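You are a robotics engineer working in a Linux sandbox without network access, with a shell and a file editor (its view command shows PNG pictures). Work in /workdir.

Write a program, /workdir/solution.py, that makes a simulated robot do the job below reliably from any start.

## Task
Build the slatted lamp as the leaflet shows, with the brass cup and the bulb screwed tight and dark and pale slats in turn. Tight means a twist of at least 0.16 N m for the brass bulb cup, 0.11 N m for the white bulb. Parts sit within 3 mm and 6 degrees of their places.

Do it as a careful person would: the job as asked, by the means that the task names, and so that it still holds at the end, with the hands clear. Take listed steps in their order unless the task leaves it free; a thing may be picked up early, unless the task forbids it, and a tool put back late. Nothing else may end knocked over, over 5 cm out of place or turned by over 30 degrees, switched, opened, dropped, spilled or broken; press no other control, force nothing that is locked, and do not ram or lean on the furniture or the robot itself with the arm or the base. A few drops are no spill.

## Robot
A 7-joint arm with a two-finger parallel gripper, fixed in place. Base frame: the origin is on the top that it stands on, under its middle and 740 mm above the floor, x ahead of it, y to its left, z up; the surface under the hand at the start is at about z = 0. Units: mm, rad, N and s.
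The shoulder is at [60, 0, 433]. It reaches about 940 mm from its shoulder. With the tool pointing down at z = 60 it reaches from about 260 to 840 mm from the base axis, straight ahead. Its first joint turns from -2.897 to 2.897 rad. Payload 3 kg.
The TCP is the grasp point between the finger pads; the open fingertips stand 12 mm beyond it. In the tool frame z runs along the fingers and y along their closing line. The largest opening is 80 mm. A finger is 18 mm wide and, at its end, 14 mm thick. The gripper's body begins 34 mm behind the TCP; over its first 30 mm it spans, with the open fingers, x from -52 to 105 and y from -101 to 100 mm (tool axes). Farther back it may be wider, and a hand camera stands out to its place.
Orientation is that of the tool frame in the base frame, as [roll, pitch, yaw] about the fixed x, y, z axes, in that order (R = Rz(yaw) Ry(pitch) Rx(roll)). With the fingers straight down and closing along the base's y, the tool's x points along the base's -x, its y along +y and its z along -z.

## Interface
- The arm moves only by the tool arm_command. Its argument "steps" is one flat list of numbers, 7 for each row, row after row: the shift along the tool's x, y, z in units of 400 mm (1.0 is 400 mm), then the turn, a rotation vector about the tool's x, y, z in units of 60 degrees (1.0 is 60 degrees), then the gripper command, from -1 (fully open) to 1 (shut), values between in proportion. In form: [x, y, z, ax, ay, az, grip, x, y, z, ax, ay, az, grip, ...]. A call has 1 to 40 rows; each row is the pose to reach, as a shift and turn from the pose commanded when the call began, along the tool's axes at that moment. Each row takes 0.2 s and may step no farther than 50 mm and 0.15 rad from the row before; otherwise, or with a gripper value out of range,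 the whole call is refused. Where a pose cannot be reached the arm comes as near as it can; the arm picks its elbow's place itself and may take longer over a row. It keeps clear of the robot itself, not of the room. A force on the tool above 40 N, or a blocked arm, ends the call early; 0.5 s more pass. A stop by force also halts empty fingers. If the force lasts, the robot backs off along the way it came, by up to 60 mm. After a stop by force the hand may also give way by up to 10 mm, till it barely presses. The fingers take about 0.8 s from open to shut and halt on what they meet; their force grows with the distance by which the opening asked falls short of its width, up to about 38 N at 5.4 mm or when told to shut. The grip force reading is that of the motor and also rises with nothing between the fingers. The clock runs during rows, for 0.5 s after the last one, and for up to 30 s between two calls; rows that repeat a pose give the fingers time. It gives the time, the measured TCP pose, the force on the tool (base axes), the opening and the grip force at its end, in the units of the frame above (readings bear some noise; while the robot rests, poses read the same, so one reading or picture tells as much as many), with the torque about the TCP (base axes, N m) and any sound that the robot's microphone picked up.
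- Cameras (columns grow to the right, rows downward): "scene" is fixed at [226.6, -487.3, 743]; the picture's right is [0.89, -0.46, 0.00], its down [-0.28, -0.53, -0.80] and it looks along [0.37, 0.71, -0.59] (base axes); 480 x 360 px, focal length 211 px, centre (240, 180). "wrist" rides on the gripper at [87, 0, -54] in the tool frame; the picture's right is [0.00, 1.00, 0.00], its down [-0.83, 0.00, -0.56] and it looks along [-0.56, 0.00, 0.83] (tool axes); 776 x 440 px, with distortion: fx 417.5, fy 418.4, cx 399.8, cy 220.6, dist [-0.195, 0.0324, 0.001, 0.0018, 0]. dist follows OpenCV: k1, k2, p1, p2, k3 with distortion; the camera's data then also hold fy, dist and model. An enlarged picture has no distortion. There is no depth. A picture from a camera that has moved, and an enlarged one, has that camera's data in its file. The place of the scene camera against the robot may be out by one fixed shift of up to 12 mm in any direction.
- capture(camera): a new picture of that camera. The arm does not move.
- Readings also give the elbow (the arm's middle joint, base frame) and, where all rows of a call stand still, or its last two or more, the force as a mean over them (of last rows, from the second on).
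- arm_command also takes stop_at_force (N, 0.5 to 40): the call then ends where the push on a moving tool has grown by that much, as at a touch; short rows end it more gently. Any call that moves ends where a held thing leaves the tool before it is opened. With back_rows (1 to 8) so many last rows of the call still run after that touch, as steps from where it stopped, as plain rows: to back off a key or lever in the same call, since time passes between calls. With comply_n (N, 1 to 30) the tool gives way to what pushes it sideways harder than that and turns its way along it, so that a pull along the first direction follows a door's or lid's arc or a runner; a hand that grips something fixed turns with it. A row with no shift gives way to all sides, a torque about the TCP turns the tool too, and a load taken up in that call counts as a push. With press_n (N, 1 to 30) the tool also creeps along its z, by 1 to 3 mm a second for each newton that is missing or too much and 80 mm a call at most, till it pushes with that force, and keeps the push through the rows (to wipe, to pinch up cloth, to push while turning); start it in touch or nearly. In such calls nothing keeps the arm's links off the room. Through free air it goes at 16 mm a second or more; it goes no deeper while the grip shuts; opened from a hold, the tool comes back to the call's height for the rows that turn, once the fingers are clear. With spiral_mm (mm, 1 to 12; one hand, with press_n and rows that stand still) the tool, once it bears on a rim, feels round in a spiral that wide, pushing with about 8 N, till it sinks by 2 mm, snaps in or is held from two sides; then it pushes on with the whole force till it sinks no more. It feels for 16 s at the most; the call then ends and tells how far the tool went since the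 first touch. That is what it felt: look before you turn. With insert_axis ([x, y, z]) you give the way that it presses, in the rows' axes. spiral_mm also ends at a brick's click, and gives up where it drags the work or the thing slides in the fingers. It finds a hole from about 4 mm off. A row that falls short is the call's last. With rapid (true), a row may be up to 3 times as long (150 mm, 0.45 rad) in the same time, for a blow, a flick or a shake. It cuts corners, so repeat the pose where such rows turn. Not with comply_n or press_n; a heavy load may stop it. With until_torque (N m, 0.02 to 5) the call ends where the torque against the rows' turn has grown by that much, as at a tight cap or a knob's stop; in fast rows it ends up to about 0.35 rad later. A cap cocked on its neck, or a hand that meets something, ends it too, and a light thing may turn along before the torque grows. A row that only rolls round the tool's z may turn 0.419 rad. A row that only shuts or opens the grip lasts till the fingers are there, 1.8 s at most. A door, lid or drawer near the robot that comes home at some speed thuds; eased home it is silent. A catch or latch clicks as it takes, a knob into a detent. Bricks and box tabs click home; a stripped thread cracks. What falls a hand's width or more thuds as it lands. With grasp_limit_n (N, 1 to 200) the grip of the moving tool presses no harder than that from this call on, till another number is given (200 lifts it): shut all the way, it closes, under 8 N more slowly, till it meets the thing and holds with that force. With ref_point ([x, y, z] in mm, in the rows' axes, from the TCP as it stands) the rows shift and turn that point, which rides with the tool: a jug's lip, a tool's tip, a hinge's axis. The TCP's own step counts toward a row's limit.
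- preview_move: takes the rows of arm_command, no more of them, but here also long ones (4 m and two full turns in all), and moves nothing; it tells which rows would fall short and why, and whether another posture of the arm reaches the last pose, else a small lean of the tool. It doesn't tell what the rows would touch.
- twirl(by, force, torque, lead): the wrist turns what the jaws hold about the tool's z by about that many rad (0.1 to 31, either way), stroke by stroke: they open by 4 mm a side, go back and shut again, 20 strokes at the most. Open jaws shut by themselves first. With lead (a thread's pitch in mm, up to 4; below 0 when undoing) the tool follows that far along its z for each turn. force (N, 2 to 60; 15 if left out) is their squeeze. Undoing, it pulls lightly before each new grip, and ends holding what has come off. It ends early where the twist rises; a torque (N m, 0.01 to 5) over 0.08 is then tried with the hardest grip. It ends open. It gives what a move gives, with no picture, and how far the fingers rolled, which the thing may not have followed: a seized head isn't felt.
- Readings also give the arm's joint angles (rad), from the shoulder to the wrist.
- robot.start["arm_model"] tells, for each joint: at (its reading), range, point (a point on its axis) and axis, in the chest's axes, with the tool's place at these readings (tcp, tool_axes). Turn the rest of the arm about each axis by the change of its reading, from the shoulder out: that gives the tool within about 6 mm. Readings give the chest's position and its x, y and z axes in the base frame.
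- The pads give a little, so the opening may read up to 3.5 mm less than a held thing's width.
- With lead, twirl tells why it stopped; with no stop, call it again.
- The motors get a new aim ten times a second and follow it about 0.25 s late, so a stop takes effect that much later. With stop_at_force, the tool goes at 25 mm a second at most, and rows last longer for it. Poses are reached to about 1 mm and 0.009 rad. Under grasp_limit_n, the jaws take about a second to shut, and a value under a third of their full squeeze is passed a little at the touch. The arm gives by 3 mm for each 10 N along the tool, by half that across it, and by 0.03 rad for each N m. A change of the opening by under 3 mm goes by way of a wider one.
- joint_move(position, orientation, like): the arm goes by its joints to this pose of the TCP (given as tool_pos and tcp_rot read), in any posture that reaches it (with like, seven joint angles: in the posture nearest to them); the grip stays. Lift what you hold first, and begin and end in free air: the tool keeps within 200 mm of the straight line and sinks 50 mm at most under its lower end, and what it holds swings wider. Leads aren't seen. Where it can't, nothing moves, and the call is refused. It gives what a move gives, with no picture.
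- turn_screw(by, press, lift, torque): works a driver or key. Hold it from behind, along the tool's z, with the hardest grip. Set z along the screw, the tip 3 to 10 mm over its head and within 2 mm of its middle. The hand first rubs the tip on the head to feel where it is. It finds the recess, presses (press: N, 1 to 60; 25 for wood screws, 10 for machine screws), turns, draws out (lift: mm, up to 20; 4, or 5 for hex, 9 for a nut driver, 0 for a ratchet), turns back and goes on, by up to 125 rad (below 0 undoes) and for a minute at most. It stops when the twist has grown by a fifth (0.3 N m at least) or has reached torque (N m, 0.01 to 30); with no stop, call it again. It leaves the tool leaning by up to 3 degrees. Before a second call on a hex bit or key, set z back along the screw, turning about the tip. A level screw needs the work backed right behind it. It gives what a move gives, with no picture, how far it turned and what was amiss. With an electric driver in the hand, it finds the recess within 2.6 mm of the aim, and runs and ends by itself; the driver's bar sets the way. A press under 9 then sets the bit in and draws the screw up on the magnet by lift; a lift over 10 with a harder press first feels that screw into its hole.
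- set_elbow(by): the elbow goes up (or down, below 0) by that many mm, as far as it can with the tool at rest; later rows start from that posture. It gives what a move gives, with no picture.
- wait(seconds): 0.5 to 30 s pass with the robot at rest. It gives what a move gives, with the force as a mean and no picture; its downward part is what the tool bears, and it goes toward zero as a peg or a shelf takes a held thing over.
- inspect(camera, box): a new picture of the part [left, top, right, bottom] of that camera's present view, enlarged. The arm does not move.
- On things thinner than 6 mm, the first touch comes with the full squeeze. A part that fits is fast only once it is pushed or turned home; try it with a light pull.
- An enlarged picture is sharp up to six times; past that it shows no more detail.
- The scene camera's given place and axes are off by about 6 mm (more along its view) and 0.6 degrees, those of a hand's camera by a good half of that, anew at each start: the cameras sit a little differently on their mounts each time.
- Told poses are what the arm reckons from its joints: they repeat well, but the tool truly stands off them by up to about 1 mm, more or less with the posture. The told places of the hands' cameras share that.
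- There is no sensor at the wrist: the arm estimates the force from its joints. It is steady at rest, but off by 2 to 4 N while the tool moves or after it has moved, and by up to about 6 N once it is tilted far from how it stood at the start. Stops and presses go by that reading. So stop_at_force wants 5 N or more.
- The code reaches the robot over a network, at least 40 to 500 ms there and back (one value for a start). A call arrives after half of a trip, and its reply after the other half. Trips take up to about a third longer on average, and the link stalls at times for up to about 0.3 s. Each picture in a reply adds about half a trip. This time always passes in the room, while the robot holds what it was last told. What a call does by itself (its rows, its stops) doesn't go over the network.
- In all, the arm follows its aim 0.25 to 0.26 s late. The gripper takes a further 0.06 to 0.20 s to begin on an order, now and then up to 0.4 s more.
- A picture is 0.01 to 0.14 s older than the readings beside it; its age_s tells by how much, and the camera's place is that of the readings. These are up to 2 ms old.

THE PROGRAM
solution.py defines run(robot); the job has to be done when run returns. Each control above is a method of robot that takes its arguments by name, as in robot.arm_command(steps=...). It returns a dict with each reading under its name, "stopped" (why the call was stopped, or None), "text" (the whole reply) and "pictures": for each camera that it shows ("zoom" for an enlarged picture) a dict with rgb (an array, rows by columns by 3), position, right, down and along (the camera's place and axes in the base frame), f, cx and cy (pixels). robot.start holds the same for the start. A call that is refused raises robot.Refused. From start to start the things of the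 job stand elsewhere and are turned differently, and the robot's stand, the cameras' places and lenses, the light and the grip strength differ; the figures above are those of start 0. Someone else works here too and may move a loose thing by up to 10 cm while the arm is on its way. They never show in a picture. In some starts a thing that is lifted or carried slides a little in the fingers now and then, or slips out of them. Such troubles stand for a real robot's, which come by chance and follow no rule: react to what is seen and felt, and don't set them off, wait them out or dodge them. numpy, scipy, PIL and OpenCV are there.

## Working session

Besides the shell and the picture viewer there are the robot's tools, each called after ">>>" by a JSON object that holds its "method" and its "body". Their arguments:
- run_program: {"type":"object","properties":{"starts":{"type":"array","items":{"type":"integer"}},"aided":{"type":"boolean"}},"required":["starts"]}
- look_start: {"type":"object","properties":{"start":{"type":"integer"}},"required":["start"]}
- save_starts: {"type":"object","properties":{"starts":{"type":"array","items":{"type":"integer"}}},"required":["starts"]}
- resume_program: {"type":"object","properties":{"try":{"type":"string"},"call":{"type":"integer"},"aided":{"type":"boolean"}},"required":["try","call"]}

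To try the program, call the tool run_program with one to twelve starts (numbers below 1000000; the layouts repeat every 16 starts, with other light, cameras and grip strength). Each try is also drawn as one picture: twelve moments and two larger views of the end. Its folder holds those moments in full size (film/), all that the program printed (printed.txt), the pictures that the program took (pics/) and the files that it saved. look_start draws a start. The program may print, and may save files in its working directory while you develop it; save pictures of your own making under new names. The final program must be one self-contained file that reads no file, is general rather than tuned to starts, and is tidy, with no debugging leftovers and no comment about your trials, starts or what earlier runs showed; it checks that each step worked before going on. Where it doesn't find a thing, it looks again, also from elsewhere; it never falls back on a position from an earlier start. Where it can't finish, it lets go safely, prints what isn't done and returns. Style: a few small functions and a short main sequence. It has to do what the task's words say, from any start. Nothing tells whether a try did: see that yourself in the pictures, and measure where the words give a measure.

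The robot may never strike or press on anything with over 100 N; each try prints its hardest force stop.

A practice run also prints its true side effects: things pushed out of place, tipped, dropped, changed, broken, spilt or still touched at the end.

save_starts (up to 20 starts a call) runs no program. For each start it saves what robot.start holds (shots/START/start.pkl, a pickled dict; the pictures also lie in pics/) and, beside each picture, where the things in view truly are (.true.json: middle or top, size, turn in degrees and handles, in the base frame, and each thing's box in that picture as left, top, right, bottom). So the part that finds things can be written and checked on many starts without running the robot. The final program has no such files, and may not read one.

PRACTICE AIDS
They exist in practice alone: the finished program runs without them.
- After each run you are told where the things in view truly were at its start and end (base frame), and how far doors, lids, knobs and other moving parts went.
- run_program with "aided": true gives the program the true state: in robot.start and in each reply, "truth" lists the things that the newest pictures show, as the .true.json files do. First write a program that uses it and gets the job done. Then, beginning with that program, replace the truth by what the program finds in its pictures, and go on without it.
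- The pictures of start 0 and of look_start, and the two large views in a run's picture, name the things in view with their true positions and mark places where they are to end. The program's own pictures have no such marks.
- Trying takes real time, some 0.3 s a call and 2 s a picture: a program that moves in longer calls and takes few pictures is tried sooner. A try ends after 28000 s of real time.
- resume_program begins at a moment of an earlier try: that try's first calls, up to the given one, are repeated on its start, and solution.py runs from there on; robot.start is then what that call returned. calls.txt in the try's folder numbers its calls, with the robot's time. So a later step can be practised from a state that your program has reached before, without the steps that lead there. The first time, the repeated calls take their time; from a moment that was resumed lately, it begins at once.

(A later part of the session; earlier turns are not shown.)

>>> {"method": "run_program", "body": {"starts": [244,245,246,247,248,249,250,251,252,253,254,255], "aided": true}}

```text
start 244: the program ran to its end; ended at 1221 s after 600 calls; force stops 0; side effects: none; picture: runs/042_start244/film.png
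truly, at the start (base frame, mm): weighted lamp foot middle [442.0, 333.0, 94.0], turned -177.0 degrees; walnut cone middle [183.0, 283.0, 14.0], turned 176.0 degrees; maple ball middle [242.0, 144.0, 20.0], turned 85.0 degrees; red disc middle [347.0, 486.0, 8.0], turned -55.0 degrees; cherry spool middle [392.0, 142.0, 16.0], turned 112.0 degrees; slotted hub middle [80.0, 390.0, 12.0], turned -87.0 degrees; walnut slat middle [590.0, 355.0, 62.0], turned 0.0 degrees; maple slat middle [710.0, 355.0, 62.0], turned 0.0 degrees; walnut slat middle [650.0, 425.0, 62.0], turned 0.0 degrees; maple slat middle [650.0, 355.0, 62.0], turned 0.0 degrees; walnut slat middle [770.0, 355.0, 62.0], turned 0.0 degrees; maple slat middle [590.0, 425.0, 62.0], turned 0.0 degrees; walnut slat middle [710.0, 425.0, 62.0], turned 0.0 degrees; maple slat middle [770.0, 425.0, 62.0], turned 0.0 degrees; brass bulb cup middle [216.0, 433.0, 24.0], turned -153.0 degrees; white bulb middle [438.0, 524.0, 40.0], turned 30.0 degrees
truly, at the end (base frame, mm): weighted lamp foot middle [441.0, 332.0, 94.0], turned -179.0 degrees; walnut cone middle [441.0, 332.0, 47.0], turned 126.0 degrees; maple ball middle [441.0, 332.0, 81.0], turned 86.0 degrees; slotted hub middle [441.0, 332.0, 161.0], turned -138.0 degrees; walnut slat middle [405.0, 300.0, 207.0], turned -48.0 degrees; maple slat middle [710.0, 355.0, 62.0], turned 0.0 degrees; walnut slat middle [409.0, 368.0, 207.0], turned 42.0 degrees; maple slat middle [650.0, 355.0, 62.0], turned 0.0 degrees; walnut slat middle [473.0, 297.0, 207.0], turned 42.0 degrees; maple slat middle [770.0, 354.0, 62.0], turned 180.0 degrees; walnut slat middle [610.0, 534.0, 4.0], turned 20.0 degrees; maple slat middle [770.0, 425.0, 62.0], turned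 0.0 degrees; brass bulb cup middle [441.0, 332.0, 196.0], turned 148.0 degrees; white bulb middle [441.0, 332.0, 237.0], turned 29.0 degrees
112 DROP walnut cone 0 14 [183.1, 283.9, 59.5]
115 the walnut cone has left the fingers
149 the walnut cone is not where it was
282 nudge (0, 0) -2.0 [-0.2, 0.1, 0.0]
501 DROP white bulb 0 12 [438.7, 524.4, 106.4]
504 the white bulb has left the fingers
690 DROP walnut slat 9 16 [551.9, 411.1, 410.4]
692 the walnut slat has left the fingers
845 there is no way to bring the maple slat to its place
873 there is no way to bring the maple slat to its place
905 there is no way to bring the maple slat to its place
931 there is no way to bring the maple slat to its place
956 there is no way to bring the maple slat to its place
982 there is no way to bring the maple slat to its place
1027 the walnut slat is out of reach
1053 the walnut slat is out of reach
1089 the walnut slat is out of reach
1118 the walnut slat is out of reach
1148 the walnut slat is out of reach
1180 the walnut slat is out of reach
1209 the walnut slat is out of reach
1221 Not in place: walnut slat, maple slat, maple slat, maple slat, maple slat

start 245: the program ran to its end; ended at 854 s after 417 calls; force stops 0; side effects: none; picture: runs/042_start245/film.png
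truly, at the start (base frame, mm): weighted lamp foot middle [421.0, -234.0, 94.0], turned -85.0 degrees; walnut cone middle [559.0, -230.0, 14.0], turned 173.0 degrees; maple ball middle [615.0, -122.0, 20.0], turned 106.0 degrees; red disc middle [285.0, -208.0, 8.0], turned -107.0 degrees; cherry spool middle [691.0, -182.0, 16.0], turned 65.0 degrees; slotted hub middle [827.0, -351.0, 12.0], turned 82.0 degrees; walnut slat middle [260.0, -305.0, 62.0], turned 180.0 degrees; maple slat middle [140.0, -305.0, 62.0], turned 180.0 degrees; walnut slat middle [200.0, -375.0, 62.0], turned 180.0 degrees; maple slat middle [200.0, -305.0, 62.0], turned 180.0 degrees; walnut slat middle [80.0, -305.0, 62.0], turned 180.0 degrees; maple slat middle [260.0, -375.0, 62.0], turned 180.0 degrees; walnut slat middle [140.0, -375.0, 62.0], turned 180.0 degrees; maple slat middle [80.0, -375.0, 62.0], turned 180.0 degrees; brass bulb cup middle [313.0, -390.0, 24.0], turned 110.0 degrees; white bulb middle [550.0, -328.0, 40.0], turned -90.0 degrees
truly, at the end (base frame, mm): weighted lamp foot middle [421.0, -234.0, 94.0], turned -85.0 degrees; walnut cone middle [421.0, -234.0, 48.0], turned 159.0 degrees; maple ball middle [421.0, -234.0, 81.0], turned 76.0 degrees; red disc middle [421.0, -234.0, 109.0], turned -94.0 degrees; cherry spool middle [421.0, -234.0, 133.0], turned -157.0 degrees; slotted hub middle [926.0, -344.0, 12.0], turned 84.0 degrees; walnut slat middle [260.0, -305.0, 62.0], turned 180.0 degrees; maple slat middle [140.0, -305.0, 62.0], turned 180.0 degrees; walnut slat middle [200.0, -375.0, 62.0], turned 180.0 degrees; maple slat middle [200.0, -305.0, 62.0], turned 180.0 degrees; walnut slat middle [80.0, -305.0, 62.0], turned 180.0 degrees;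 maple slat middle [260.0, -375.0, 62.0], turned 180.0 degrees; walnut slat middle [140.0, -375.0, 62.0], turned 180.0 degrees; maple slat middle [80.0, -375.0, 62.0], turned 180.0 degrees; brass bulb cup middle [313.0, -390.0, 24.0], turned 110.0 degrees; white bulb middle [550.0, -328.0, 40.0], turned -90.0 degrees
145 DROP maple ball 1 12 [613.6, -122.9, 167.3]
148 the maple ball has left the fingers
227 stop stopped in row 9: the held thing left the tool; the commanded pose is  thud False [370.9, -228.2, 236.8] tilt 3 [1.3, -0.8, 0.1] [0.038, -0.086, -0.695, 2.742, -0.12, 0.515, 0.571]
227 the red disc has left the fingers
358 the cherry spool has left the fingers
359 stop stopped in row 2: the held thing left the tool; the commanded pose is  None False [692.7, -182.6, 88.3] tilt 1 [-0.8, -0.7, 1.5] [-0.496, 0.885, 0.222, 1.705, -0.319, 0.578, 0.927]
406 DROP cherry spool 0 12 [627.7, -229.4, 67.6]
409 the cherry spool has left the fingers
478 the birch hub is not where it was
495 the birch hub is out of reach
538 the birch hub is out of reach
580 the birch hub is out of reach
625 the birch hub is out of reach
654 the birch hub is out of reach
698 the birch hub is out of reach
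724 the birch hub is out of reach
763 the birch hub is out of reach
804 the birch hub is out of reach
854 Not in place: birch hub, brass cup, white bulb, walnut slat, walnut slat, walnut slat, walnut slat, maple slat, maple slat, maple slat, maple slat

start 246: the program ran to its end; ended at 943 s after 468 calls; force stops 0; side effects: none; picture: runs/042_start246/film.png
truly, at the start (base frame, mm): weighted lamp foot middle [375.0, 367.0, 94.0], turned -151.0 degrees; walnut cone middle [563.0, 65.0, 14.0], turned -39.0 degrees; maple ball middle [563.0, 305.0, 20.0], turned 4.0 degrees; red disc middle [468.0, 523.0, 8.0], turned 79.0 degrees; cherry spool middle [635.0, 272.0, 16.0], turned -154.0 degrees; slotted hub middle [712.0, 431.0, 12.0], turned 128.0 degrees; walnut slat middle [435.0, 145.0, 62.0], turned -135.0 degrees; maple slat middle [350.0, 60.0, 62.0], turned -135.0 degrees; walnut slat middle [442.0, 53.0, 62.0], turned -135.0 degrees; maple slat middle [392.0, 103.0, 62.0], turned -135.0 degrees; walnut slat middle [308.0, 18.0, 62.0], turned -135.0 degrees; maple slat middle [484.0, 95.0, 62.0], turned -135.0 degrees; walnut slat middle [400.0, 11.0, 62.0], turned -135.0 degrees; maple slat middle [357.0, -32.0, 62.0], turned -135.0 degrees; brass bulb cup middle [641.0, 90.0, 24.0], turned 155.0 degrees; white bulb middle [560.0, 582.0, 40.0], turned 131.0 degrees
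truly, at the end (base frame, mm): weighted lamp foot middle [375.0, 367.0, 94.0], turned -151.0 degrees; walnut cone middle [375.0, 367.0, 47.0], turned -36.0 degrees; maple ball middle [375.0, 367.0, 81.0], turned 18.0 degrees; red disc middle [375.0, 367.0, 109.0], turned 72.0 degrees; slotted hub middle [375.0, 367.0, 161.0], turned 135.0 degrees; walnut slat middle [515.0, 414.0, 4.0], turned 147.0 degrees; maple slat middle [350.0, 60.0, 62.0], turned -135.0 degrees; walnut slat middle [402.0, 38.0, 20.0], turned 132.0 degrees; maple slat middle [392.0, 103.0, 62.0], turned -135.0 degrees; walnut slat middle [308.0, 18.0, 62.0], turned -135.0 degrees; maple slat middle [484.0, 95.0, 62.0], turned -135.0 degrees; walnut slat middle [404.0, 6.0, 62.0], turned -135.0 degrees; maple slat middle [357.0, -32.0, 62.0], turned -135.0 degrees; brass bulb cup middle [375.0, 367.0, 196.0], turned -170.0 degrees; white bulb middle [375.0, 367.0, 237.0], turned 138.0 degrees
143 DROP maple ball 1 12 [562.1, 304.0, 167.2]
146 the maple ball has left the fingers
323 DROP brass cup 0 17 [639.1, 90.7, 82.7]
326 the brass cup has left the fingers
642 slid walnut slat [0.48, 0.6, 0.35, 0.15, 0.05, 0.29] [-0.7  0.5 -5.8] [-0.2  0.2  0. ]
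646 nudge (0, 0) 5.7 [-0.5, 1.0, 0.3]
665 the walnut slat is not on the lamp
733 DROP walnut slat 0 16 [440.6, 53.1, 155.7]
736 the walnut slat has left the fingers
937 the walnut slat is nowhere to be seen
943 Not in place: walnut slat, walnut slat, walnut slat, walnut slat, maple slat, maple slat, maple slat, maple slat

start 247: the program ran to its end; ended at 1509 s after 692 calls; force stops 1, the hardest at 40 N; side effects: none; picture: runs/042_start247/film.png
truly, at the start (base frame, mm): weighted lamp foot middle [498.0, -275.0, 94.0], turned -175.0 degrees; walnut cone middle [304.0, -444.0, 14.0], turned 136.0 degrees; maple ball middle [522.0, -500.0, 20.0], turned -45.0 degrees; red disc middle [522.0, -147.0, 8.0], turned -54.0 degrees; cherry spool middle [356.0, -228.0, 16.0], turned 19.0 degrees; slotted hub middle [757.0, -180.0, 12.0], turned 138.0 degrees; walnut slat middle [310.0, -305.0, 62.0], turned 180.0 degrees; maple slat middle [190.0, -305.0, 62.0], turned 180.0 degrees; walnut slat middle [250.0, -375.0, 62.0], turned 180.0 degrees; maple slat middle [250.0, -305.0, 62.0], turned 180.0 degrees; walnut slat middle [130.0, -305.0, 62.0], turned 180.0 degrees; maple slat middle [310.0, -375.0, 62.0], turned 180.0 degrees; walnut slat middle [190.0, -375.0, 62.0], turned 180.0 degrees; maple slat middle [130.0, -375.0, 62.0], turned 180.0 degrees; brass bulb cup middle [331.0, -98.0, 24.0], turned 32.0 degrees; white bulb middle [612.0, -147.0, 40.0], turned -33.0 degrees
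truly, at the end (base frame, mm): weighted lamp foot middle [498.0, -275.0, 94.0], turned -175.0 degrees; walnut cone middle [498.0, -275.0, 47.0], turned 123.0 degrees; slotted hub middle [498.0, -275.0, 161.0], turned 120.0 degrees; walnut slat middle [452.0, -263.0, 207.0], turned 75.0 degrees; maple slat middle [540.0, -251.0, 207.0], turned 120.0 degrees; walnut slat middle [486.0, -322.0, 207.0], turned 165.0 degrees; maple slat middle [475.0, -234.0, 207.0], turned -150.0 degrees; walnut slat middle [511.0, -229.0, 207.0], turned -14.0 degrees; maple slat middle [457.0, -299.0, 207.0], turned 120.0 degrees; walnut slat middle [545.0, -287.0, 207.0], turned -105.0 degrees; maple slat middle [523.0, -317.0, 207.0], turned -150.0 degrees; brass bulb cup middle [498.0, -275.0, 196.0], turned -143.0 degrees; white bulb middle [498.0, -275.0, 237.0], turned -39.0 degrees
144 the maple ball is not where it was
199 DROP maple ball 0 11 [579.2, -427.4, 69.8]
203 the maple ball has left the fingers
347 nudge (0, 0) -2.0 [0.7, -0.1, -0.4]
393 feel [ 0.4 -0.2 -0. ]
424 DROP brass cup 8 14 [437.7, -184.9, 253.6]
427 the brass cup has left the fingers
913 DROP walnut slat 7 15 [361.9, -278.9, 411.6]
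916 the walnut slat has left the fingers
970 DROP walnut slat 0 20 [129.7, -305.0, 155.7]
973 the walnut slat has left the fingers
1033 rough walnut slat True reach 258 tilt 1 w 29.2 34.8 q [-1.2  0.8 -0.   2.9 -0.  -0.5  0.2]
1172 rough walnut slat True reach 293 tilt 15 w 29.4 35.3 q [-1.4  0.7  0.3  2.6 -1.4  0.4  0.3]
1242 unwind True [0.12, -0.604, 0.003, 2.599, 0.003, 1.148, -0.007]
1260 there is no way to bring the walnut slat to its place
1509 The lamp is built.

start 248: the program ran to its end; ended at 1233 s after 659 calls; force stops 0; side effects: none; picture: runs/042_start248/film.png
truly, at the start (base frame, mm): weighted lamp foot middle [353.0, -85.0, 94.0], turned 34.0 degrees; walnut cone middle [674.0, 43.0, 14.0], turned 164.0 degrees; maple ball middle [545.0, -238.0, 20.0], turned -108.0 degrees; red disc middle [711.0, -176.0, 8.0], turned 34.0 degrees; cherry spool middle [763.0, -285.0, 16.0], turned -39.0 degrees; slotted hub middle [852.0, -23.0, 12.0], turned -80.0 degrees; walnut slat middle [360.0, -205.0, 62.0], turned 180.0 degrees; maple slat middle [240.0, -205.0, 62.0], turned 180.0 degrees; walnut slat middle [300.0, -275.0, 62.0], turned 180.0 degrees; maple slat middle [300.0, -205.0, 62.0], turned 180.0 degrees; walnut slat middle [180.0, -205.0, 62.0], turned 180.0 degrees; maple slat middle [360.0, -275.0, 62.0], turned 180.0 degrees; walnut slat middle [240.0, -275.0, 62.0], turned 180.0 degrees; maple slat middle [180.0, -275.0, 62.0], turned 180.0 degrees; brass bulb cup middle [835.0, -200.0, 24.0], turned 133.0 degrees; white bulb middle [531.0, -120.0, 40.0], turned 101.0 degrees
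truly, at the end (base frame, mm): weighted lamp foot middle [414.0, 55.0, 94.0], turned -60.0 degrees; walnut cone middle [414.0, 56.0, 47.0], turned 71.0 degrees; maple ball middle [414.0, 55.0, 81.0], turned -100.0 degrees; slotted hub middle [415.0, 55.0, 161.0], turned -169.0 degrees; walnut slat middle [596.0, -104.0, 4.0], turned -180.0 degrees; maple slat middle [240.0, -205.0, 62.0], turned 180.0 degrees; walnut slat middle [424.0, 8.0, 207.0], turned -169.0 degrees; maple slat middle [300.0, -205.0, 62.0], turned 180.0 degrees; walnut slat middle [462.0, 65.0, 207.0], turned -80.0 degrees; maple slat middle [360.0, -275.0, 62.0], turned 180.0 degrees; walnut slat middle [405.0, 103.0, 207.0], turned -169.0 degrees; maple slat middle [180.0, -275.0, 62.0], turned 180.0 degrees; brass bulb cup middle [414.0, 55.0, 196.0], turned 92.0 degrees; white bulb middle [414.0, 55.0, 237.0], turned -147.0 degrees
 -58.0, 131.0] tilt 32 [-2.3, 1.1, -1.7] [0.096, 0.579, -0.105, 2.128, -0.901, 0.66, -0.773]
1174 the arm was stopped on its way
1180 stop stopped in row 6: the arm was blocked (forearm on something outside);  None False [600.1, -57.7, 131.3] tilt 32 [-2.0, -0.1, -0.5] [0.096, 0.581, -0.105, 2.124, -0.901, 0.663, -0.768]
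1180 the arm was stopped on its way
1186 stop stopped in row 6: the arm was blocked (forearm on something outside);  None False [606.3, -56.2, 132.8] tilt 32 [-6.6, -1.7, -1.5] [0.101, 0.586, -0.106, 2.112, -0.908, 0.66, -0.756]
1186 the arm was stopped on its way
1191 stop stopped in row 6: the arm was blocked (forearm on something outside);  None False [599.5, -58.0, 130.8] tilt 32 [-2.7, -1.2, -1.0] [0.093, 0.579, -0.103, 2.126, -0.899, 0.658, -0.775]
1191 the arm was stopped on its way
1197 stop stopped in row 6: the arm was blocked (forearm on something outside);  None False [598.7, -58.8, 130.5] tilt 32 [-1.2, -0.1, -2.4] [0.091, 0.579, -0.101, 2.128, -0.897, 0.661, -0.775]
1197 the arm was stopped on its way
1203 stop stopped in row 6: the arm was blocked (forearm on something outside);  None False [600.4, -58.0, 130.8] tilt 32 [-0.9, 0.0, -2.3] [0.091, 0.581, -0.101, 2.124, -0.904, 0.658, -0.77]
1203 the arm was stopped on its way
1209 stop stopped in row 6: the arm was blocked (forearm on something outside);  None False [601.9, -57.1, 131.5] tilt 32 [-3.0, 0.2, -0.8] [0.093, 0.581, -0.099, 2.121, -0.904, 0.663, -0.77]
1209 the arm was stopped on its way
1214 stop stopped in row 6: the arm was blocked (forearm on something outside);  None False [601.0, -57.5, 131.3] tilt 32 [-0.4, -0.1, -2.4] [0.093, 0.581, -0.101, 2.124, -0.911, 0.66, -0.761]
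1214 the arm was stopped on its way
1219 stop stopped in row 6: the arm was blocked (forearm on something outside);  None False [600.0, -58.1, 130.6] tilt 32 [-2.0, -0.2, -1.4] [0.087, 0.581, -0.096, 2.122, -0.899, 0.663, -0.77]
1219 the arm was stopped on its way
1224 stop stopped in row 6: the arm was blocked (forearm on something outside);  None False [598.3, -58.6, 130.4] tilt 32 [-2.0, -1.4, -1.2] [0.086, 0.581, -0.094, 2.124, -0.897, 0.672, -0.775]
1224 the arm was stopped on its way
1231 stop stopped in row 6: the arm was blocked (forearm on something outside);  None False [601.1, -58.7, 130.9] tilt 32 [-1.7, 0.7, -1.3] [0.086, 0.583, -0.096, 2.121, -0.906, 0.665, -0.768]
1231 the arm was stopped on its way
1233 Not in place: walnut slat, maple slat, maple slat, maple slat, maple slat

start 249: the program ran to its end; ended at 2060 s after 930 calls; force stops 0; side effects: none; picture: runs/042_start249/film.png
truly, at the start (base frame, mm): weighted lamp foot middle [492.0, 471.0, 94.0], turned 176.0 degrees; walnut cone middle [388.0, 65.0, 14.0], turned -121.0 degrees; maple ball middle [119.0, 287.0, 20.0], turned -67.0 degrees; red disc middle [497.0, 124.0, 8.0], turned 175.0 degrees; cherry spool middle [158.0, 66.0, 16.0], turned 3.0 degrees; slotted hub middle [-7.0, 283.0, 12.0], turned 108.0 degrees; walnut slat middle [540.0, 305.0, 62.0], turned 0.0 degrees; maple slat middle [660.0, 305.0, 62.0], turned 0.0 degrees; walnut slat middle [600.0, 375.0, 62.0], turned 0.0 degrees; maple slat middle [600.0, 305.0, 62.0], turned 0.0 degrees; walnut slat middle [720.0, 305.0, 62.0], turned 0.0 degrees; maple slat middle [540.0, 375.0, 62.0], turned 0.0 degrees; walnut slat middle [660.0, 375.0, 62.0], turned 0.0 degrees; maple slat middle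 [720.0, 375.0, 62.0], turned 0.0 degrees; brass bulb cup middle [346.0, 191.0, 24.0], turned 23.0 degrees; white bulb middle [376.0, 318.0, 40.0], turned 29.0 degrees
truly, at the end (base frame, mm): weighted lamp foot middle [493.0, 470.0, 94.0], turned 176.0 degrees; walnut cone middle [492.0, 470.0, 47.0], turned -81.0 degrees; slotted hub middle [493.0, 470.0, 161.0], turned 45.0 degrees; walnut slat middle [527.0, 436.0, 207.0], turned 45.0 degrees; maple slat middle [493.0, 518.0, 207.0], turned 0.0 degrees; walnut slat middle [459.0, 504.0, 207.0], turned 45.0 degrees; maple slat middle [444.0, 470.0, 207.0], turned 90.0 degrees; walnut slat middle [458.0, 436.0, 207.0], turned -45.0 degrees; maple slat middle [541.0, 470.0, 207.0], turned -91.0 degrees; walnut slat middle [527.0, 503.0, 207.0], turned 135.0 degrees; maple slat middle [493.0, 422.0, 207.0], turned 0.0 degrees; brass bulb cup middle [493.0, 470.0, 196.0], turned 17.0 degrees; white bulb middle [493.0, 470.0, 237.0], turned 35.0 degrees
129 DROP walnut cone 0 18 [388.3, 63.3, 58.7]
133 the walnut cone has left the fingers
232 DROP maple ball 15 19 [450.9, 467.5, 241.9]
235 the maple ball has left the fingers
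314 the red disc has left the fingers
316 stop stopped in row 2: the held thing left the tool; the commanded pose is  None False [498.9, 123.8, 60.7] tilt 0 [-0.4, -2.4, -0.4] [0.098, 0.628, 0.093, 2.409, -0.438, 0.124, 0.4]
359 the red disc is not where it was
424 stop stopped in row 2: the held thing left the tool; the commanded pose is  None False [561.3, 197.0, 66.6] tilt 0 [0.3, -1.4, -1.6] [0.281, 0.705, 0.072, 2.161, -0.143, 0.283, -0.501]
424 the red disc has left the fingers
478 stop stopped in row 2: the held thing left the tool; the commanded pose is  None False [558.8, 196.6, 66.8] tilt 0 [-1.6, -2.8, -1.9] [0.4, 0.698, -0.017, 2.176, 0.044, 0.264, -0.532]
478 the red disc has left the fingers
1001 DROP walnut slat 7 15 [605.8, 419.7, 411.4]
1004 the walnut slat has left the fingers
1030 the walnut slat is not where it was
1089 DROP walnut slat 7 15 [672.6, 369.5, 410.6]
1092 the walnut slat has left the fingers
1243 rough walnut slat True reach 777 tilt 1 w 29.2 32.0 q [ 0.4  1.5 -0.   0.6  0.1  1.   0.2]
1417 rough walnut slat True reach 626 tilt 1 w 29.2 32.0 q [ 0.7  1.  -0.1  1.8  0.3  0.5  0.2]
1489 nudge (0, 0) 10.1 [-1.1, -0.4, -3.5]
1497 nudge (2, 0) -1.5 [-1.1, -1.5, -3.6]
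1517 the walnut slat has left the fingers
1518 stop stopped in row 1: the held thing left the tool; the commanded pose is  None False [540.6, 303.7, 156.3] tilt 0 [-1.1, -2.2, -0.9] [0.623, 0.525, -0.056, 2.136, 0.061, 0.482, -1.072]
1574 the walnut slat or something else met the fingers too early
1633 rough walnut slat True reach 515 tilt 33 w 29.0 31.7 q [ 0.8  0.8 -0.   2.1 -2.1  0.4 -0.2]
1637 the walnut slat has left the fingers
1638 stop stopped in row 1: the held thing left the tool; the commanded pose is  None False [371.1, 178.6, 60.6] tilt 22 [0.1, -1.7, -1.0] [0.625, 0.552, -0.122, 2.503, -2.082, 0.279, -0.007]
1673 the maple slat is not where it was
1731 rough walnut slat True reach 415 tilt 0 w 29.2 32.2 q [ 0.4  0.7 -0.   2.5 -0.4 -0.1  1. ]
1887 the maple slat has left the fingers
1888 stop stopped in row 1: the held thing left the tool; the commanded pose is  None False [719.7, 304.4, 155.9] tilt 0 [0.2, -3.7, -0.3] [0.618, 0.927, -0.241, 1.403, 0.253, 0.84, 0.297]
1961 the maple slat or something else met the fingers too early
2060 The lamp is built.

start 250: the program ran to its end; ended at 1382 s after 647 calls; force stops 0; side effects: none; picture: runs/042_start250/film.png
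truly, at the start (base frame, mm): weighted lamp foot middle [45.0, 369.0, 94.0], turned 129.0 degrees; walnut cone middle [117.0, 696.0, 14.0], turned 125.0 degrees; maple ball middle [325.0, 422.0, 20.0], turned -148.0 degrees; red disc middle [223.0, 405.0, 8.0], turned 174.0 degrees; cherry spool middle [187.0, 475.0, 16.0], turned 50.0 degrees; slotted hub middle [156.0, 818.0, 12.0], turned -172.0 degrees; walnut slat middle [205.0, 260.0, 62.0], turned -90.0 degrees; maple slat middle [205.0, 140.0, 62.0], turned -90.0 degrees; walnut slat middle [275.0, 200.0, 62.0], turned -90.0 degrees; maple slat middle [205.0, 200.0, 62.0], turned -90.0 degrees; walnut slat middle [205.0, 80.0, 62.0], turned -90.0 degrees; maple slat middle [275.0, 260.0, 62.0], turned -90.0 degrees; walnut slat middle [275.0, 140.0, 62.0], turned -90.0 degrees; maple slat middle [275.0, 80.0, 62.0], turned -90.0 degrees; brass bulb cup middle [400.0, 412.0, 24.0], turned -99.0 degrees; white bulb middle [69.0, 550.0, 40.0], turned -116.0 degrees
truly, at the end (base frame, mm): weighted lamp foot middle [46.0, 367.0, 94.0], turned 125.0 degrees; slotted hub middle [46.0, 367.0, 161.0], turned 175.0 degrees; walnut slat middle [82.0, 399.0, 207.0], turned -50.0 degrees; maple slat middle [93.0, 364.0, 207.0], turned -95.0 degrees; walnut slat middle [9.0, 336.0, 207.0], turned -49.0 degrees; maple slat middle [-2.0, 371.0, 207.0], turned -96.0 degrees; walnut slat middle [77.0, 331.0, 207.0], turned -139.0 degrees; maple slat middle [49.0, 415.0, 207.0], turned -4.0 degrees; walnut slat middle [14.0, 404.0, 207.0], turned 41.0 degrees; maple slat middle [42.0, 320.0, 207.0], turned 175.0 degrees; brass bulb cup middle [46.0, 367.0, 196.0], turned -87.0 degrees; white bulb middle [46.0,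 367.0, 237.0], turned -115.0 degrees
228 DROP cherry spool 4 11 [153.3, 458.5, 238.5]
231 the cherry spool has left the fingers
324 DROP birch hub 8 27 [105.4, 610.4, 245.7]
327 the birch hub has left the fingers
838 DROP maple slat 0 17 [204.5, 199.4, 157.7]
841 the maple slat has left the fingers
1092 DROP maple slat 20 24 [129.0, 368.3, 412.0]
1095 the maple slat has left the fingers
1210 stop stopped in row 12: the arm was blocked (forearm on something outside); None False [230.2, 325.6, 79.1] tilt 16 [-0.9, -0.3, -1.9] [1.316, 0.485, -0.171, 2.571, -0.054, 0.36, -0.257]
1210 the arm was stopped on its way
1226 stop stopped in row 5: the arm was blocked (forearm on something outside);  None False [228.6, 325.2, 79.1] tilt 16 [0.7, -0.3, -1.1] [1.3, 0.482, -0.157, 2.574, -0.066, 0.36, -0.236]
1226 the arm was stopped on its way
1242 stop stopped in row 5: the arm was blocked (forearm on something outside);  None False [229.9, 324.7, 77.4] tilt 16 [0.8, 1.3, 0.4] [1.283, 0.487, -0.147, 2.569, -0.086, 0.36, -0.225]
1242 the arm was stopped on its way
1260 stop stopped in row 5: the arm was blocked; the commanded pose is now the m None False [228.9, 324.3, 74.9] tilt 17 [1.1, 0.9, 0.0] [1.272, 0.494, -0.138, 2.567, -0.113, 0.358, -0.204]
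1260 the arm was stopped on its way
1281 rough maple slat True reach 365 tilt 16 w 29.4 24.6 q [ 1.3  0.7 -0.1  2.5 -0.1  0.2 -0.2]
1382 The lamp is built.

start 251: the program ran to its end; ended at 1373 s after 667 calls; force stops 0; side effects: none; picture: runs/042_start251/film.png
truly, at the start (base frame, mm): weighted lamp foot middle [499.0, 216.0, 94.0], turned -125.0 degrees; walnut cone middle [681.0, 64.0, 14.0], turned 20.0 degrees; maple ball middle [577.0, 398.0, 20.0], turned 4.0 degrees; red disc middle [355.0, 105.0, 8.0], turned -133.0 degrees; cherry spool middle [560.0, 37.0, 16.0], turned -17.0 degrees; slotted hub middle [739.0, 254.0, 12.0], turned -131.0 degrees; walnut slat middle [435.0, -67.0, 62.0], turned -135.0 degrees; maple slat middle [350.0, -152.0, 62.0], turned -135.0 degrees; walnut slat middle [442.0, -159.0, 62.0], turned -135.0 degrees; maple slat middle [392.0, -110.0, 62.0], turned -135.0 degrees; walnut slat middle [308.0, -194.0, 62.0], turned -135.0 degrees; maple slat middle [484.0, -117.0, 62.0], turned -135.0 degrees; walnut slat middle [400.0, -201.0, 62.0], turned -135.0 degrees; maple slat middle [357.0, -244.0, 62.0], turned -135.0 degrees; brass bulb cup middle [838.0, 198.0, 24.0], turned -112.0 degrees; white bulb middle [668.0, -64.0, 40.0], turned 165.0 degrees
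truly, at the end (base frame, mm): weighted lamp foot middle [498.0, 215.0, 94.0], turned -129.0 degrees; walnut cone middle [498.0, 215.0, 47.0], turned 36.0 degrees; maple ball middle [498.0, 215.0, 81.0], turned -14.0 degrees; red disc middle [499.0, 215.0, 109.0], turned -128.0 degrees; slotted hub middle [499.0, 215.0, 161.0], turned -120.0 degrees; walnut slat middle [512.0, 169.0, 207.0], turned -164.0 degrees; maple slat middle [350.0, -152.0, 62.0], turned -135.0 degrees; walnut slat middle [453.0, 202.0, 207.0], turned -75.0 degrees; maple slat middle [457.0, 238.0, 207.0], turned -120.0 degrees; walnut slat middle [486.0, 261.0, 207.0], turned -164.0 degrees; maple slat middle [540.0, 191.0, 207.0], turned -119.0 degrees; brass bulb cup middle [498.0, 215.0, 196.0], turned -113.0 degrees; white bulb middle [498.0, 215.0, 237.0], turned -153.0 degrees
232 DROP cherry spool 8 11 [498.5, 214.3, 237.2]
235 the cherry spool has left the fingers
337 DROP birch hub 0 12 [739.8, 253.6, 70.0]
340 the birch hub has left the fingers
855 DROP maple slat 0 24 [355.0, -244.8, 155.6]
858 the maple slat has left the fingers
966 DROP maple slat 0 23 [349.9, -151.5, 155.7]
968 the maple slat has left the fingers
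1366 the maple slat is nowhere to be seen
1373 Not in place: maple slat

start 252: the program ran to its end; ended at 1559 s after 793 calls; force stops 0; side effects: none; picture: runs/042_start252/film.png
truly, at the start (base frame, mm): weighted lamp foot middle [571.0, 189.0, 94.0], turned 0.0 degrees; walnut cone middle [367.0, 141.0, 14.0], turned -125.0 degrees; maple ball middle [439.0, 255.0, 20.0], turned -156.0 degrees; red disc middle [526.0, 334.0, 8.0], turned -1.0 degrees; cherry spool middle [301.0, 338.0, 16.0], turned 97.0 degrees; slotted hub middle [234.0, 84.0, 12.0], turned -64.0 degrees; walnut slat middle [690.0, 255.0, 62.0], turned 0.0 degrees; maple slat middle [810.0, 255.0, 62.0], turned 0.0 degrees; walnut slat middle [750.0, 325.0, 62.0], turned 0.0 degrees; maple slat middle [750.0, 255.0, 62.0], turned 0.0 degrees; walnut slat middle [870.0, 255.0, 62.0], turned 0.0 degrees; maple slat middle [690.0, 325.0, 62.0], turned 0.0 degrees; walnut slat middle [810.0, 325.0, 62.0], turned 0.0 degrees; maple slat middle [870.0, 325.0, 62.0], turned 0.0 degrees; brass bulb cup middle [632.0, 65.0, 24.0], turned 83.0 degrees; white bulb middle [426.0, 359.0, 40.0], turned -109.0 degrees
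truly, at the end (base frame, mm): weighted lamp foot middle [474.0, -26.0, 94.0], turned -6.0 degrees; walnut cone middle [474.0, -26.0, 47.0], turned -158.0 degrees; maple ball middle [474.0, -26.0, 81.0], turned 157.0 degrees; slotted hub middle [474.0, -26.0, 161.0], turned -96.0 degrees; walnut slat middle [479.0, 22.0, 207.0], turned -6.0 degrees; maple slat middle [511.0, 4.0, 207.0], turned -51.0 degrees; walnut slat middle [469.0, -74.0, 207.0], turned -6.0 degrees; maple slat middle [750.0, 255.0, 62.0], turned 0.0 degrees; walnut slat middle [426.0, -21.0, 207.0], turned -96.0 degrees; maple slat middle [437.0, -57.0, 207.0], turned -51.0 degrees; maple slat middle [504.0, -63.0, 207.0], turned 39.0 degrees; white bulb middle [474.0, -26.0, 237.0], turned -149.0 degrees; leaflet middle [188.0, 509.0, 133.0], turned 0.0 degrees
161 DROP maple ball 8 14 [472.1, 76.7, 238.5]
165 the maple ball has left the fingers
341 DROP brass cup 8 11 [476.3, -25.9, 254.9]
344 the brass cup has left the fingers
423 nudge (0, 0) 10.1 [0.9, 0.8, 0.5]
427 nudge (2, 0) 10.1 [1.4, 1.0, 0.6]
433 nudge (-2, 0) -0.1 [-1.1, -0.4, 5.5]
685 DROP walnut slat 1 19 [750.8, 325.3, 257.0]
688 the walnut slat has left the fingers
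855 DROP maple slat 0 17 [748.5, 254.7, 155.6]
858 the maple slat has left the fingers
1205 the maple slat is out of reach
1236 the maple slat is out of reach
1262 the maple slat is out of reach
1291 the maple slat is out of reach
1322 the maple slat is out of reach
1353 the maple slat is out of reach
1382 the maple slat is out of reach
1412 the maple slat is out of reach
1492 the maple slat is out of reach
1523 the maple slat is out of reach
1559 Not in place: maple slat

start 253: the program ran to its end; ended at 978 s after 463 calls; force stops 0; side effects: none; picture: runs/042_start253/film.png
truly, at the start (base frame, mm): weighted lamp foot middle [369.0, -313.0, 94.0], turned -86.0 degrees; walnut cone middle [564.0, -261.0, 14.0], turned 94.0 degrees; maple ball middle [680.0, -264.0, 20.0], turned -144.0 degrees; red disc middle [375.0, -183.0, 8.0], turned 144.0 degrees; cherry spool middle [478.0, -34.0, 16.0], turned 26.0 degrees; slotted hub middle [622.0, -27.0, 12.0], turned -136.0 degrees; walnut slat middle [260.0, -255.0, 62.0], turned 180.0 degrees; maple slat middle [140.0, -255.0, 62.0], turned 180.0 degrees; walnut slat middle [200.0, -325.0, 62.0], turned 180.0 degrees; maple slat middle [200.0, -255.0, 62.0], turned 180.0 degrees; walnut slat middle [80.0, -255.0, 62.0], turned 180.0 degrees; maple slat middle [260.0, -325.0, 62.0], turned 180.0 degrees; walnut slat middle [140.0, -325.0, 62.0], turned 180.0 degrees; maple slat middle [80.0, -325.0, 62.0], turned 180.0 degrees; brass bulb cup middle [503.0, -127.0, 24.0], turned -174.0 degrees; white bulb middle [521.0, -426.0, 40.0], turned -13.0 degrees
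truly, at the end (base frame, mm): weighted lamp foot middle [368.0, -312.0, 94.0], turned -89.0 degrees; walnut cone middle [369.0, -313.0, 47.0], turned 72.0 degrees; maple ball middle [368.0, -313.0, 81.0], turned -165.0 degrees; slotted hub middle [368.0, -312.0, 161.0], turned 178.0 degrees; walnut slat middle [371.0, -347.0, 176.0], turned 172.0 degrees; maple slat middle [140.0, -255.0, 62.0], turned 180.0 degrees; walnut slat middle [371.0, -264.0, 207.0], turned 178.0 degrees; maple slat middle [200.0, -255.0, 62.0], turned 180.0 degrees; walnut slat middle [80.0, -255.0, 62.0], turned 180.0 degrees; maple slat middle [260.0, -325.0, 62.0], turned 180.0 degrees; walnut slat middle [366.0, -360.0, 207.0], turned 177.0 degrees; maple slat middle [80.0, -325.0, 62.0], turned 180.0 degrees; brass bulb cup middle [368.0, -312.0, 196.0], turned 134.0 degrees; white bulb middle [368.0, -312.0, 237.0], turned -14.0 degrees
219 DROP cherry spool 11 14 [370.1, -313.6, 237.9]
222 the cherry spool has left the fingers
327 DROP birch hub 4 16 [595.1, -60.0, 242.0]
330 the birch hub has left the fingers
749 DROP walnut slat 13 23 [324.4, -327.3, 411.6]
752 the walnut slat has left the fingers
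969 the walnut slat is nowhere to be seen
978 Not in place: walnut slat, walnut slat, maple slat, maple slat, maple slat, maple slat

start 254: the program ran to its end; ended at 1003 s after 494 calls; force stops 0; side effects: none; picture: runs/042_start254/film.png
truly, at the start (base frame, mm): weighted lamp foot middle [437.0, -128.0, 94.0], turned 89.0 degrees; walnut cone middle [379.0, -318.0, 14.0], turned 162.0 degrees; maple ball middle [696.0, -308.0, 20.0], turned 172.0 degrees; red disc middle [502.0, -373.0, 8.0], turned -13.0 degrees; cherry spool middle [626.0, -145.0, 16.0], turned 179.0 degrees; slotted hub middle [812.0, -155.0, 12.0], turned 106.0 degrees; walnut slat middle [310.0, -255.0, 62.0], turned 180.0 degrees; maple slat middle [190.0, -255.0, 62.0], turned 180.0 degrees; walnut slat middle [250.0, -325.0, 62.0], turned 180.0 degrees; maple slat middle [250.0, -255.0, 62.0], turned 180.0 degrees; walnut slat middle [130.0, -255.0, 62.0], turned 180.0 degrees; maple slat middle [310.0, -325.0, 62.0], turned 180.0 degrees; walnut slat middle [190.0, -325.0, 62.0], turned 180.0 degrees; maple slat middle [130.0, -325.0, 62.0], turned 180.0 degrees; brass bulb cup middle [246.0, -170.0, 24.0], turned -88.0 degrees; white bulb middle [346.0, -399.0, 40.0], turned 103.0 degrees
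truly, at the end (base frame, mm): weighted lamp foot middle [437.0, -128.0, 94.0], turned 86.0 degrees; walnut cone middle [437.0, -128.0, 47.0], turned -119.0 degrees; maple ball middle [437.0, -127.0, 81.0], turned -178.0 degrees; red disc middle [437.0, -127.0, 109.0], turned 2.0 degrees; slotted hub middle [437.0, -127.0, 161.0], turned 101.0 degrees; walnut slat middle [310.0, -255.0, 62.0], turned 180.0 degrees; maple slat middle [190.0, -248.0, 62.0], turned 180.0 degrees; walnut slat middle [250.0, -325.0, 62.0], turned 180.0 degrees; maple slat middle [250.0, -255.0, 62.0], turned 180.0 degrees; walnut slat middle [130.0, -255.0, 62.0], turned 180.0 degrees; maple slat middle [310.0, -325.0, 62.0], turned 180.0 degrees; walnut slat middle [188.0, -281.0, 65.0], turned -176.0 degrees; maple slat middle [130.0, -325.0, 62.0], turned 180.0 degrees; brass bulb cup middle [437.0, -128.0, 196.0], turned -108.0 degrees; white bulb middle [437.0, -128.0, 237.0], turned 151.0 degrees
101 unwind True [-0.325, -0.606, -0.019, 2.602, -0.009, 1.143, 0.003]
121 DROP walnut cone 0 11 [406.5, -315.1, 50.8]
124 the walnut cone has left the fingers
274 DROP cherry spool 4 11 [586.6, -144.1, 237.4]
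277 the cherry spool has left the fingers
342 nudge (0, 0) 42.9 [-0.7, -1.3, -1.4]
349 nudge (2, 0) -2.2 [-1.9, -2.1, 1.0]
674 DROP walnut slat 7 16 [260.1, -308.3, 411.2]
676 the walnut slat has left the fingers
699 the maple slat is not where it was
991 the maple slat is nowhere to be seen
1003 Not in place: walnut slat, walnut slat, walnut slat, walnut slat, maple slat, maple slat, maple slat, maple slat

start 255: the program ran to its end; ended at 765 s after 382 calls; force stops 0; side effects: sl bulb on the floor; picture: runs/042_start255/film.png
truly, at the start (base frame, mm): weighted lamp foot middle [420.0, -254.0, 94.0], turned 12.0 degrees; walnut cone middle [562.0, -291.0, 14.0], turned -106.0 degrees; maple ball middle [345.0, -61.0, 20.0], turned -20.0 degrees; red disc middle [826.0, -324.0, 8.0], turned 36.0 degrees; cherry spool middle [563.0, -394.0, 16.0], turned 54.0 degrees; slotted hub middle [848.0, -183.0, 12.0], turned 25.0 degrees; walnut slat middle [310.0, -255.0, 62.0], turned 180.0 degrees; maple slat middle [190.0, -255.0, 62.0], turned 180.0 degrees; walnut slat middle [250.0, -325.0, 62.0], turned 180.0 degrees; maple slat middle [250.0, -255.0, 62.0], turned 180.0 degrees; walnut slat middle [130.0, -255.0, 62.0], turned 180.0 degrees; maple slat middle [310.0, -325.0, 62.0], turned 180.0 degrees; walnut slat middle [190.0, -325.0, 62.0], turned 180.0 degrees; maple slat middle [130.0, -325.0, 62.0], turned 180.0 degrees; brass bulb cup middle [663.0, -209.0, 24.0], turned 62.0 degrees; white bulb middle [613.0, -28.0, 40.0], turned 99.0 degrees
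truly, at the end (base frame, mm): weighted lamp foot middle [420.0, -254.0, 94.0], turned 11.0 degrees; walnut cone middle [420.0, -253.0, 47.0], turned -113.0 degrees; slotted hub middle [420.0, -253.0, 161.0], turned -2.0 degrees; walnut slat middle [310.0, -255.0, 62.0], turned 180.0 degrees; maple slat middle [190.0, -255.0, 62.0], turned 180.0 degrees; walnut slat middle [250.0, -325.0, 62.0], turned 180.0 degrees; maple slat middle [250.0, -255.0, 62.0], turned 180.0 degrees; walnut slat middle [130.0, -255.0, 62.0], turned 180.0 degrees; maple slat middle [310.0, -325.0, 62.0], turned 180.0 degrees; walnut slat middle [190.0, -325.0, 62.0], turned 180.0 degrees; maple slat middle [130.0, -325.0, 62.0], turned 180.0 degrees; brass bulb cup middle [420.0, -254.0, 196.0], turned 24.0 degrees
118 DROP walnut cone 0 12 [568.1, -288.5, 59.7]
121 the walnut cone has left the fingers
258 nudge (0, 0) 38.5 [-1.3, 1.4, 0.6]
263 nudge (2, 0) 40.0 [-1.5, 1.3, 1.7]
270 nudge (-2, 0) -2.5 [-0.9, 1.4, 1.7]
493 the white bulb is not where it was
538 DROP white bulb 29 33 [421.9, -247.6, 306.9]
541 the white bulb has left the fingers
759 the white bulb is nowhere to be seen
765 Not in place: white bulb, walnut slat, walnut slat, walnut slat, walnut slat, maple slat, maple slat, maple slat, maple slat
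```

```bash
cd /workdir
for r in 251 252 254 253 246; do echo == $r; awk '/DROP [mw][a-z]* slat/{n++; buf=""} {buf=buf"\n"$0} END{print buf}' runs/042_start$r/all.txt | grep -v -E ' (lamp|base|seat|hand|lower|stop) ' | cut -c1-130 | head -26; done
```

```text
== 251

 965.6 #93 DROP maple slat 0 23 [349.9, -151.5, 155.7]
 968.5 #93 the maple slat has left the fingers
 993.5 #97    locate maple slat 0.039 (array([ 452.5, -515.9,   16.1]), 85)
1043.7 #106    locate maple slat 0.084 (array([ 348.6, -153.2,    5.7]), 1)
1043.7 #106    locate maple slat 0.085 (array([ 348.6, -153. ,    5.4]), 1)
1077.5 #110    locate maple slat 0 False
1106.1 #114    locate maple slat 0.168 (array([241.4, 221.8,  80.2]), 97)
1106.1 #114    locate maple slat 0.17 (array([249.3, 225.2,  82.2]), 99)
1135.1 #118    locate maple slat 0.014 (array([135.9, 204.6,  59.1]), 80)
1186.3 #127    locate maple slat 0.031 (array([ 346.8, -147.7,   10.5]), 0)
1220.5 #131    locate maple slat 0.141 (array([226.2, 231. ,  68.2]), 87)
1220.5 #131    locate maple slat 0.15 (array([236.3, 216.6,  79. ]), 92)
1249.5 #135    locate maple slat 0.014 (array([112.6, 212.5,  40.1]), 68)
1300.1 #144    locate maple slat 0.082 (array([ 348.9, -153.5,    5.8]), 1)
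1300.1 #144    locate maple slat 0.083 (array([ 348.8, -153.3,    5.8]), 1)
1337.4 #148    locate maple slat 0.168 (array([246.3, 199.7,  93. ]), 98)
1337.4 #148    locate maple slat 0.176 (array([248. , 192.9,  96.8]), 102)
1366.2 #152    locate maple slat 0.072 (array([ 349.2, -151.9,    5.8]), 0)
1366.2 #152    locate maple slat 0.074 (array([ 348.6, -157.3,    4.4]), 0)
1366.2 #152 the maple slat is nowhere to be seen
1373.0 #152 Not in place: maple slat
== 252

 855.0 #83 DROP maple slat 0 17 [748.5, 254.7, 155.6]
 857.8 #83 the maple slat has left the fingers
 879.7 #87    locate maple slat 0.041 (array([1153.5,  428.2,    8.3]), 88)
 921.8 #96    locate maple slat 0.051 (array([750.8, 254.9,   5.4]), 0)
 948.1 #100    locate maple slat 0 False
 989.5 #109    locate maple slat 0.032 (array([1156.4, -171.1,   12.1]), 87)
1017.9 #113    locate maple slat 0.059 (array([387.9, 575.7,  19.8]), 91)
1065.5 #122    locate maple slat 0.158 (array([ 53.9, 518.9, 169.6]), 91)
1065.5 #122    locate maple slat 0.145 (array([ 50.7, 521. , 166.4]), 90)
1099.8 #126    locate maple slat 0.115 (array([ 88.8, 517.3, 160.9]), 91)
1099.8 #126    locate maple slat 0.124 (array([ 88.9, 518.3, 164.1]), 93)
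1116.5 #127    look maple slat 0.9 [-0.4  0.2 -0. ]
1121.2 #127    pick maple slat True reach 708 tilt 0 w 7.8 24.7 q [ 0.6  1.  -0.2  1.5  0.2  0.7  0.4]
1146.8 #131    look maple slat 0.88 [ 0.2  0.3 -0. ]
1151.4 #131    pick maple slat True reach 793 tilt 0 w 7.8 24.9 q [ 0.4  1.4 -0.2  0.7  0.2  1.1  0.3]
1178.6 #135    look maple slat 0.98 [-0.4  0.4 -0. ]
1183.2 #135    pick maple slat True reach 872 tilt 32 w 7.8 25.0 q [ 0.5  1.5 -0.3  0.6 -0.1  0.6  0.6]
1204.9 #139    pick maple slat False reach 451 tilt 32 w 16.8 0.0 q [ 0.9 -0.4 -1.1  2.7  0.5  0.2 -1.4]
1204.9 #139    pick maple slat False reach 451 tilt 32 w 16.8 0.0 q [ 0.9 -0.4 -1.1  2.7  0.5  0.2 -1.4]
1204.9 #139 the maple slat is out of reach
1236.5 #143    locate maple slat 0.113 (array([ 89.7, 517.9, 167.8]), 92)
1236.5 #143    locate maple slat 0.125 (array([ 89.7, 518.1, 167.2]), 92)
1236.5 #143    pick maple slat False reach 493 tilt 14 w 16.8 0.0 q [ 1.3 -0.1 -0.3  2.3  0.3  1.  -1.8]
1236.5 #143    pick maple slat False reach 493 tilt 14 w 16.8 0.0 q [ 1.3 -0.1 -0.3  2.3  0.3  1.  -1.8]
1236.5 #143 the maple slat is out of reach
== 254

 673.8 #62 DROP walnut slat 7 16 [260.1, -308.3, 411.2]
 676.5 #62 the walnut slat has left the fingers
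 699.2 #66    locate walnut slat 0.173 (array([ 191.4, -312.1,   17.6]), 34)
 699.2 #66    locate walnut slat 0.176 (array([ 191.5, -312.1,   17.5]), 34)
 699.2 #66 the maple slat is not where it was
 730.4 #70    locate maple slat 0.312 (array([344. , 179.5,  15.8]), 88)
 730.4 #70    locate maple slat 0.245 (array([226.1, 174.4,  16.6]), 89)
 759.6 #74    locate maple slat 0.064 (array([ 197.1, -247.3,    5.8]), 5)
 759.6 #74    locate maple slat 0.063 (array([ 201.4, -239.7,    5.2]), 9)
 794.8 #78    locate maple slat 0.03 (array([  76.8, -581.8,   22.1]), 89)
 836.5 #87    locate maple slat 0 False
 865.6 #91    locate maple slat 0.029 (array([-150.5, -326. ,   20.2]), 91)
 908.9 #100    locate maple slat 0.107 (array([1055.8,  169.6,   19.9]), 85)
 908.9 #100    locate maple slat 0.105 (array([1057.4,  160.6,   19. ]), 83)
 924.6 #102    locate maple slat 0.0 (array([917.5, 180.8,  11.6]), 67)
 947.2 #106    locate maple slat 0.009 (array([ 122.1, -335.2,   19.1]), 89)
 991.4 #115    locate maple slat 0 False
 991.4 #115 the maple slat is nowhere to be seen
1002.8 #115 Not in place: walnut slat, walnut slat, walnut slat, walnut slat, maple slat, maple slat, maple slat, maple slat
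== 253

 748.7 #66 DROP walnut slat 13 23 [324.4, -327.3, 411.6]
 751.6 #66 the walnut slat has left the fingers
 772.6 #70    locate walnut slat 0.055 (array([ 353.9, -275.9,  160.6]), 139)
 818.0 #79    locate walnut slat 0.056 (array([ 421.4, -370.3,  179.4]), 91)
 849.1 #83    locate walnut slat 0.006 (array([ 376. , -358.4,  131. ]), 21)
 892.7 #92    locate walnut slat 0.006 (array([ 398.3, -263.1,   19.5]), 73)
 920.7 #96    locate walnut slat 0.014 (array([ 319., -319.,  162.]), 77)
 968.9 #105    locate walnut slat 0.007 (array([ 758.4, -413.9,   36.3]), 30)
 968.9 #105 the walnut slat is nowhere to be seen
 978.1 #105 Not in place: walnut slat, walnut slat, maple slat, maple slat, maple slat, maple slat
== 246

 733.0 #71 DROP walnut slat 0 16 [440.6, 53.1, 155.7]
 735.8 #71 the walnut slat has left the fingers
 759.8 #75    locate walnut slat 0.05 (array([484.8,  58.7,   9.5]), 89)
 801.8 #84    locate walnut slat 0 False
 832.2 #88    locate walnut slat 0.048 (array([445.2,  77.6,  21.6]), 90)
 874.4 #96    locate walnut slat 0 False
 901.5 #100    locate walnut slat 0 False
 936.7 #107    locate walnut slat 0 False
 936.7 #107 the walnut slat is nowhere to be seen
 942.7 #107 Not in place: walnut slat, walnut slat, walnut slat, walnut slat, maple slat, maple slat, maple slat, maple slat
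```

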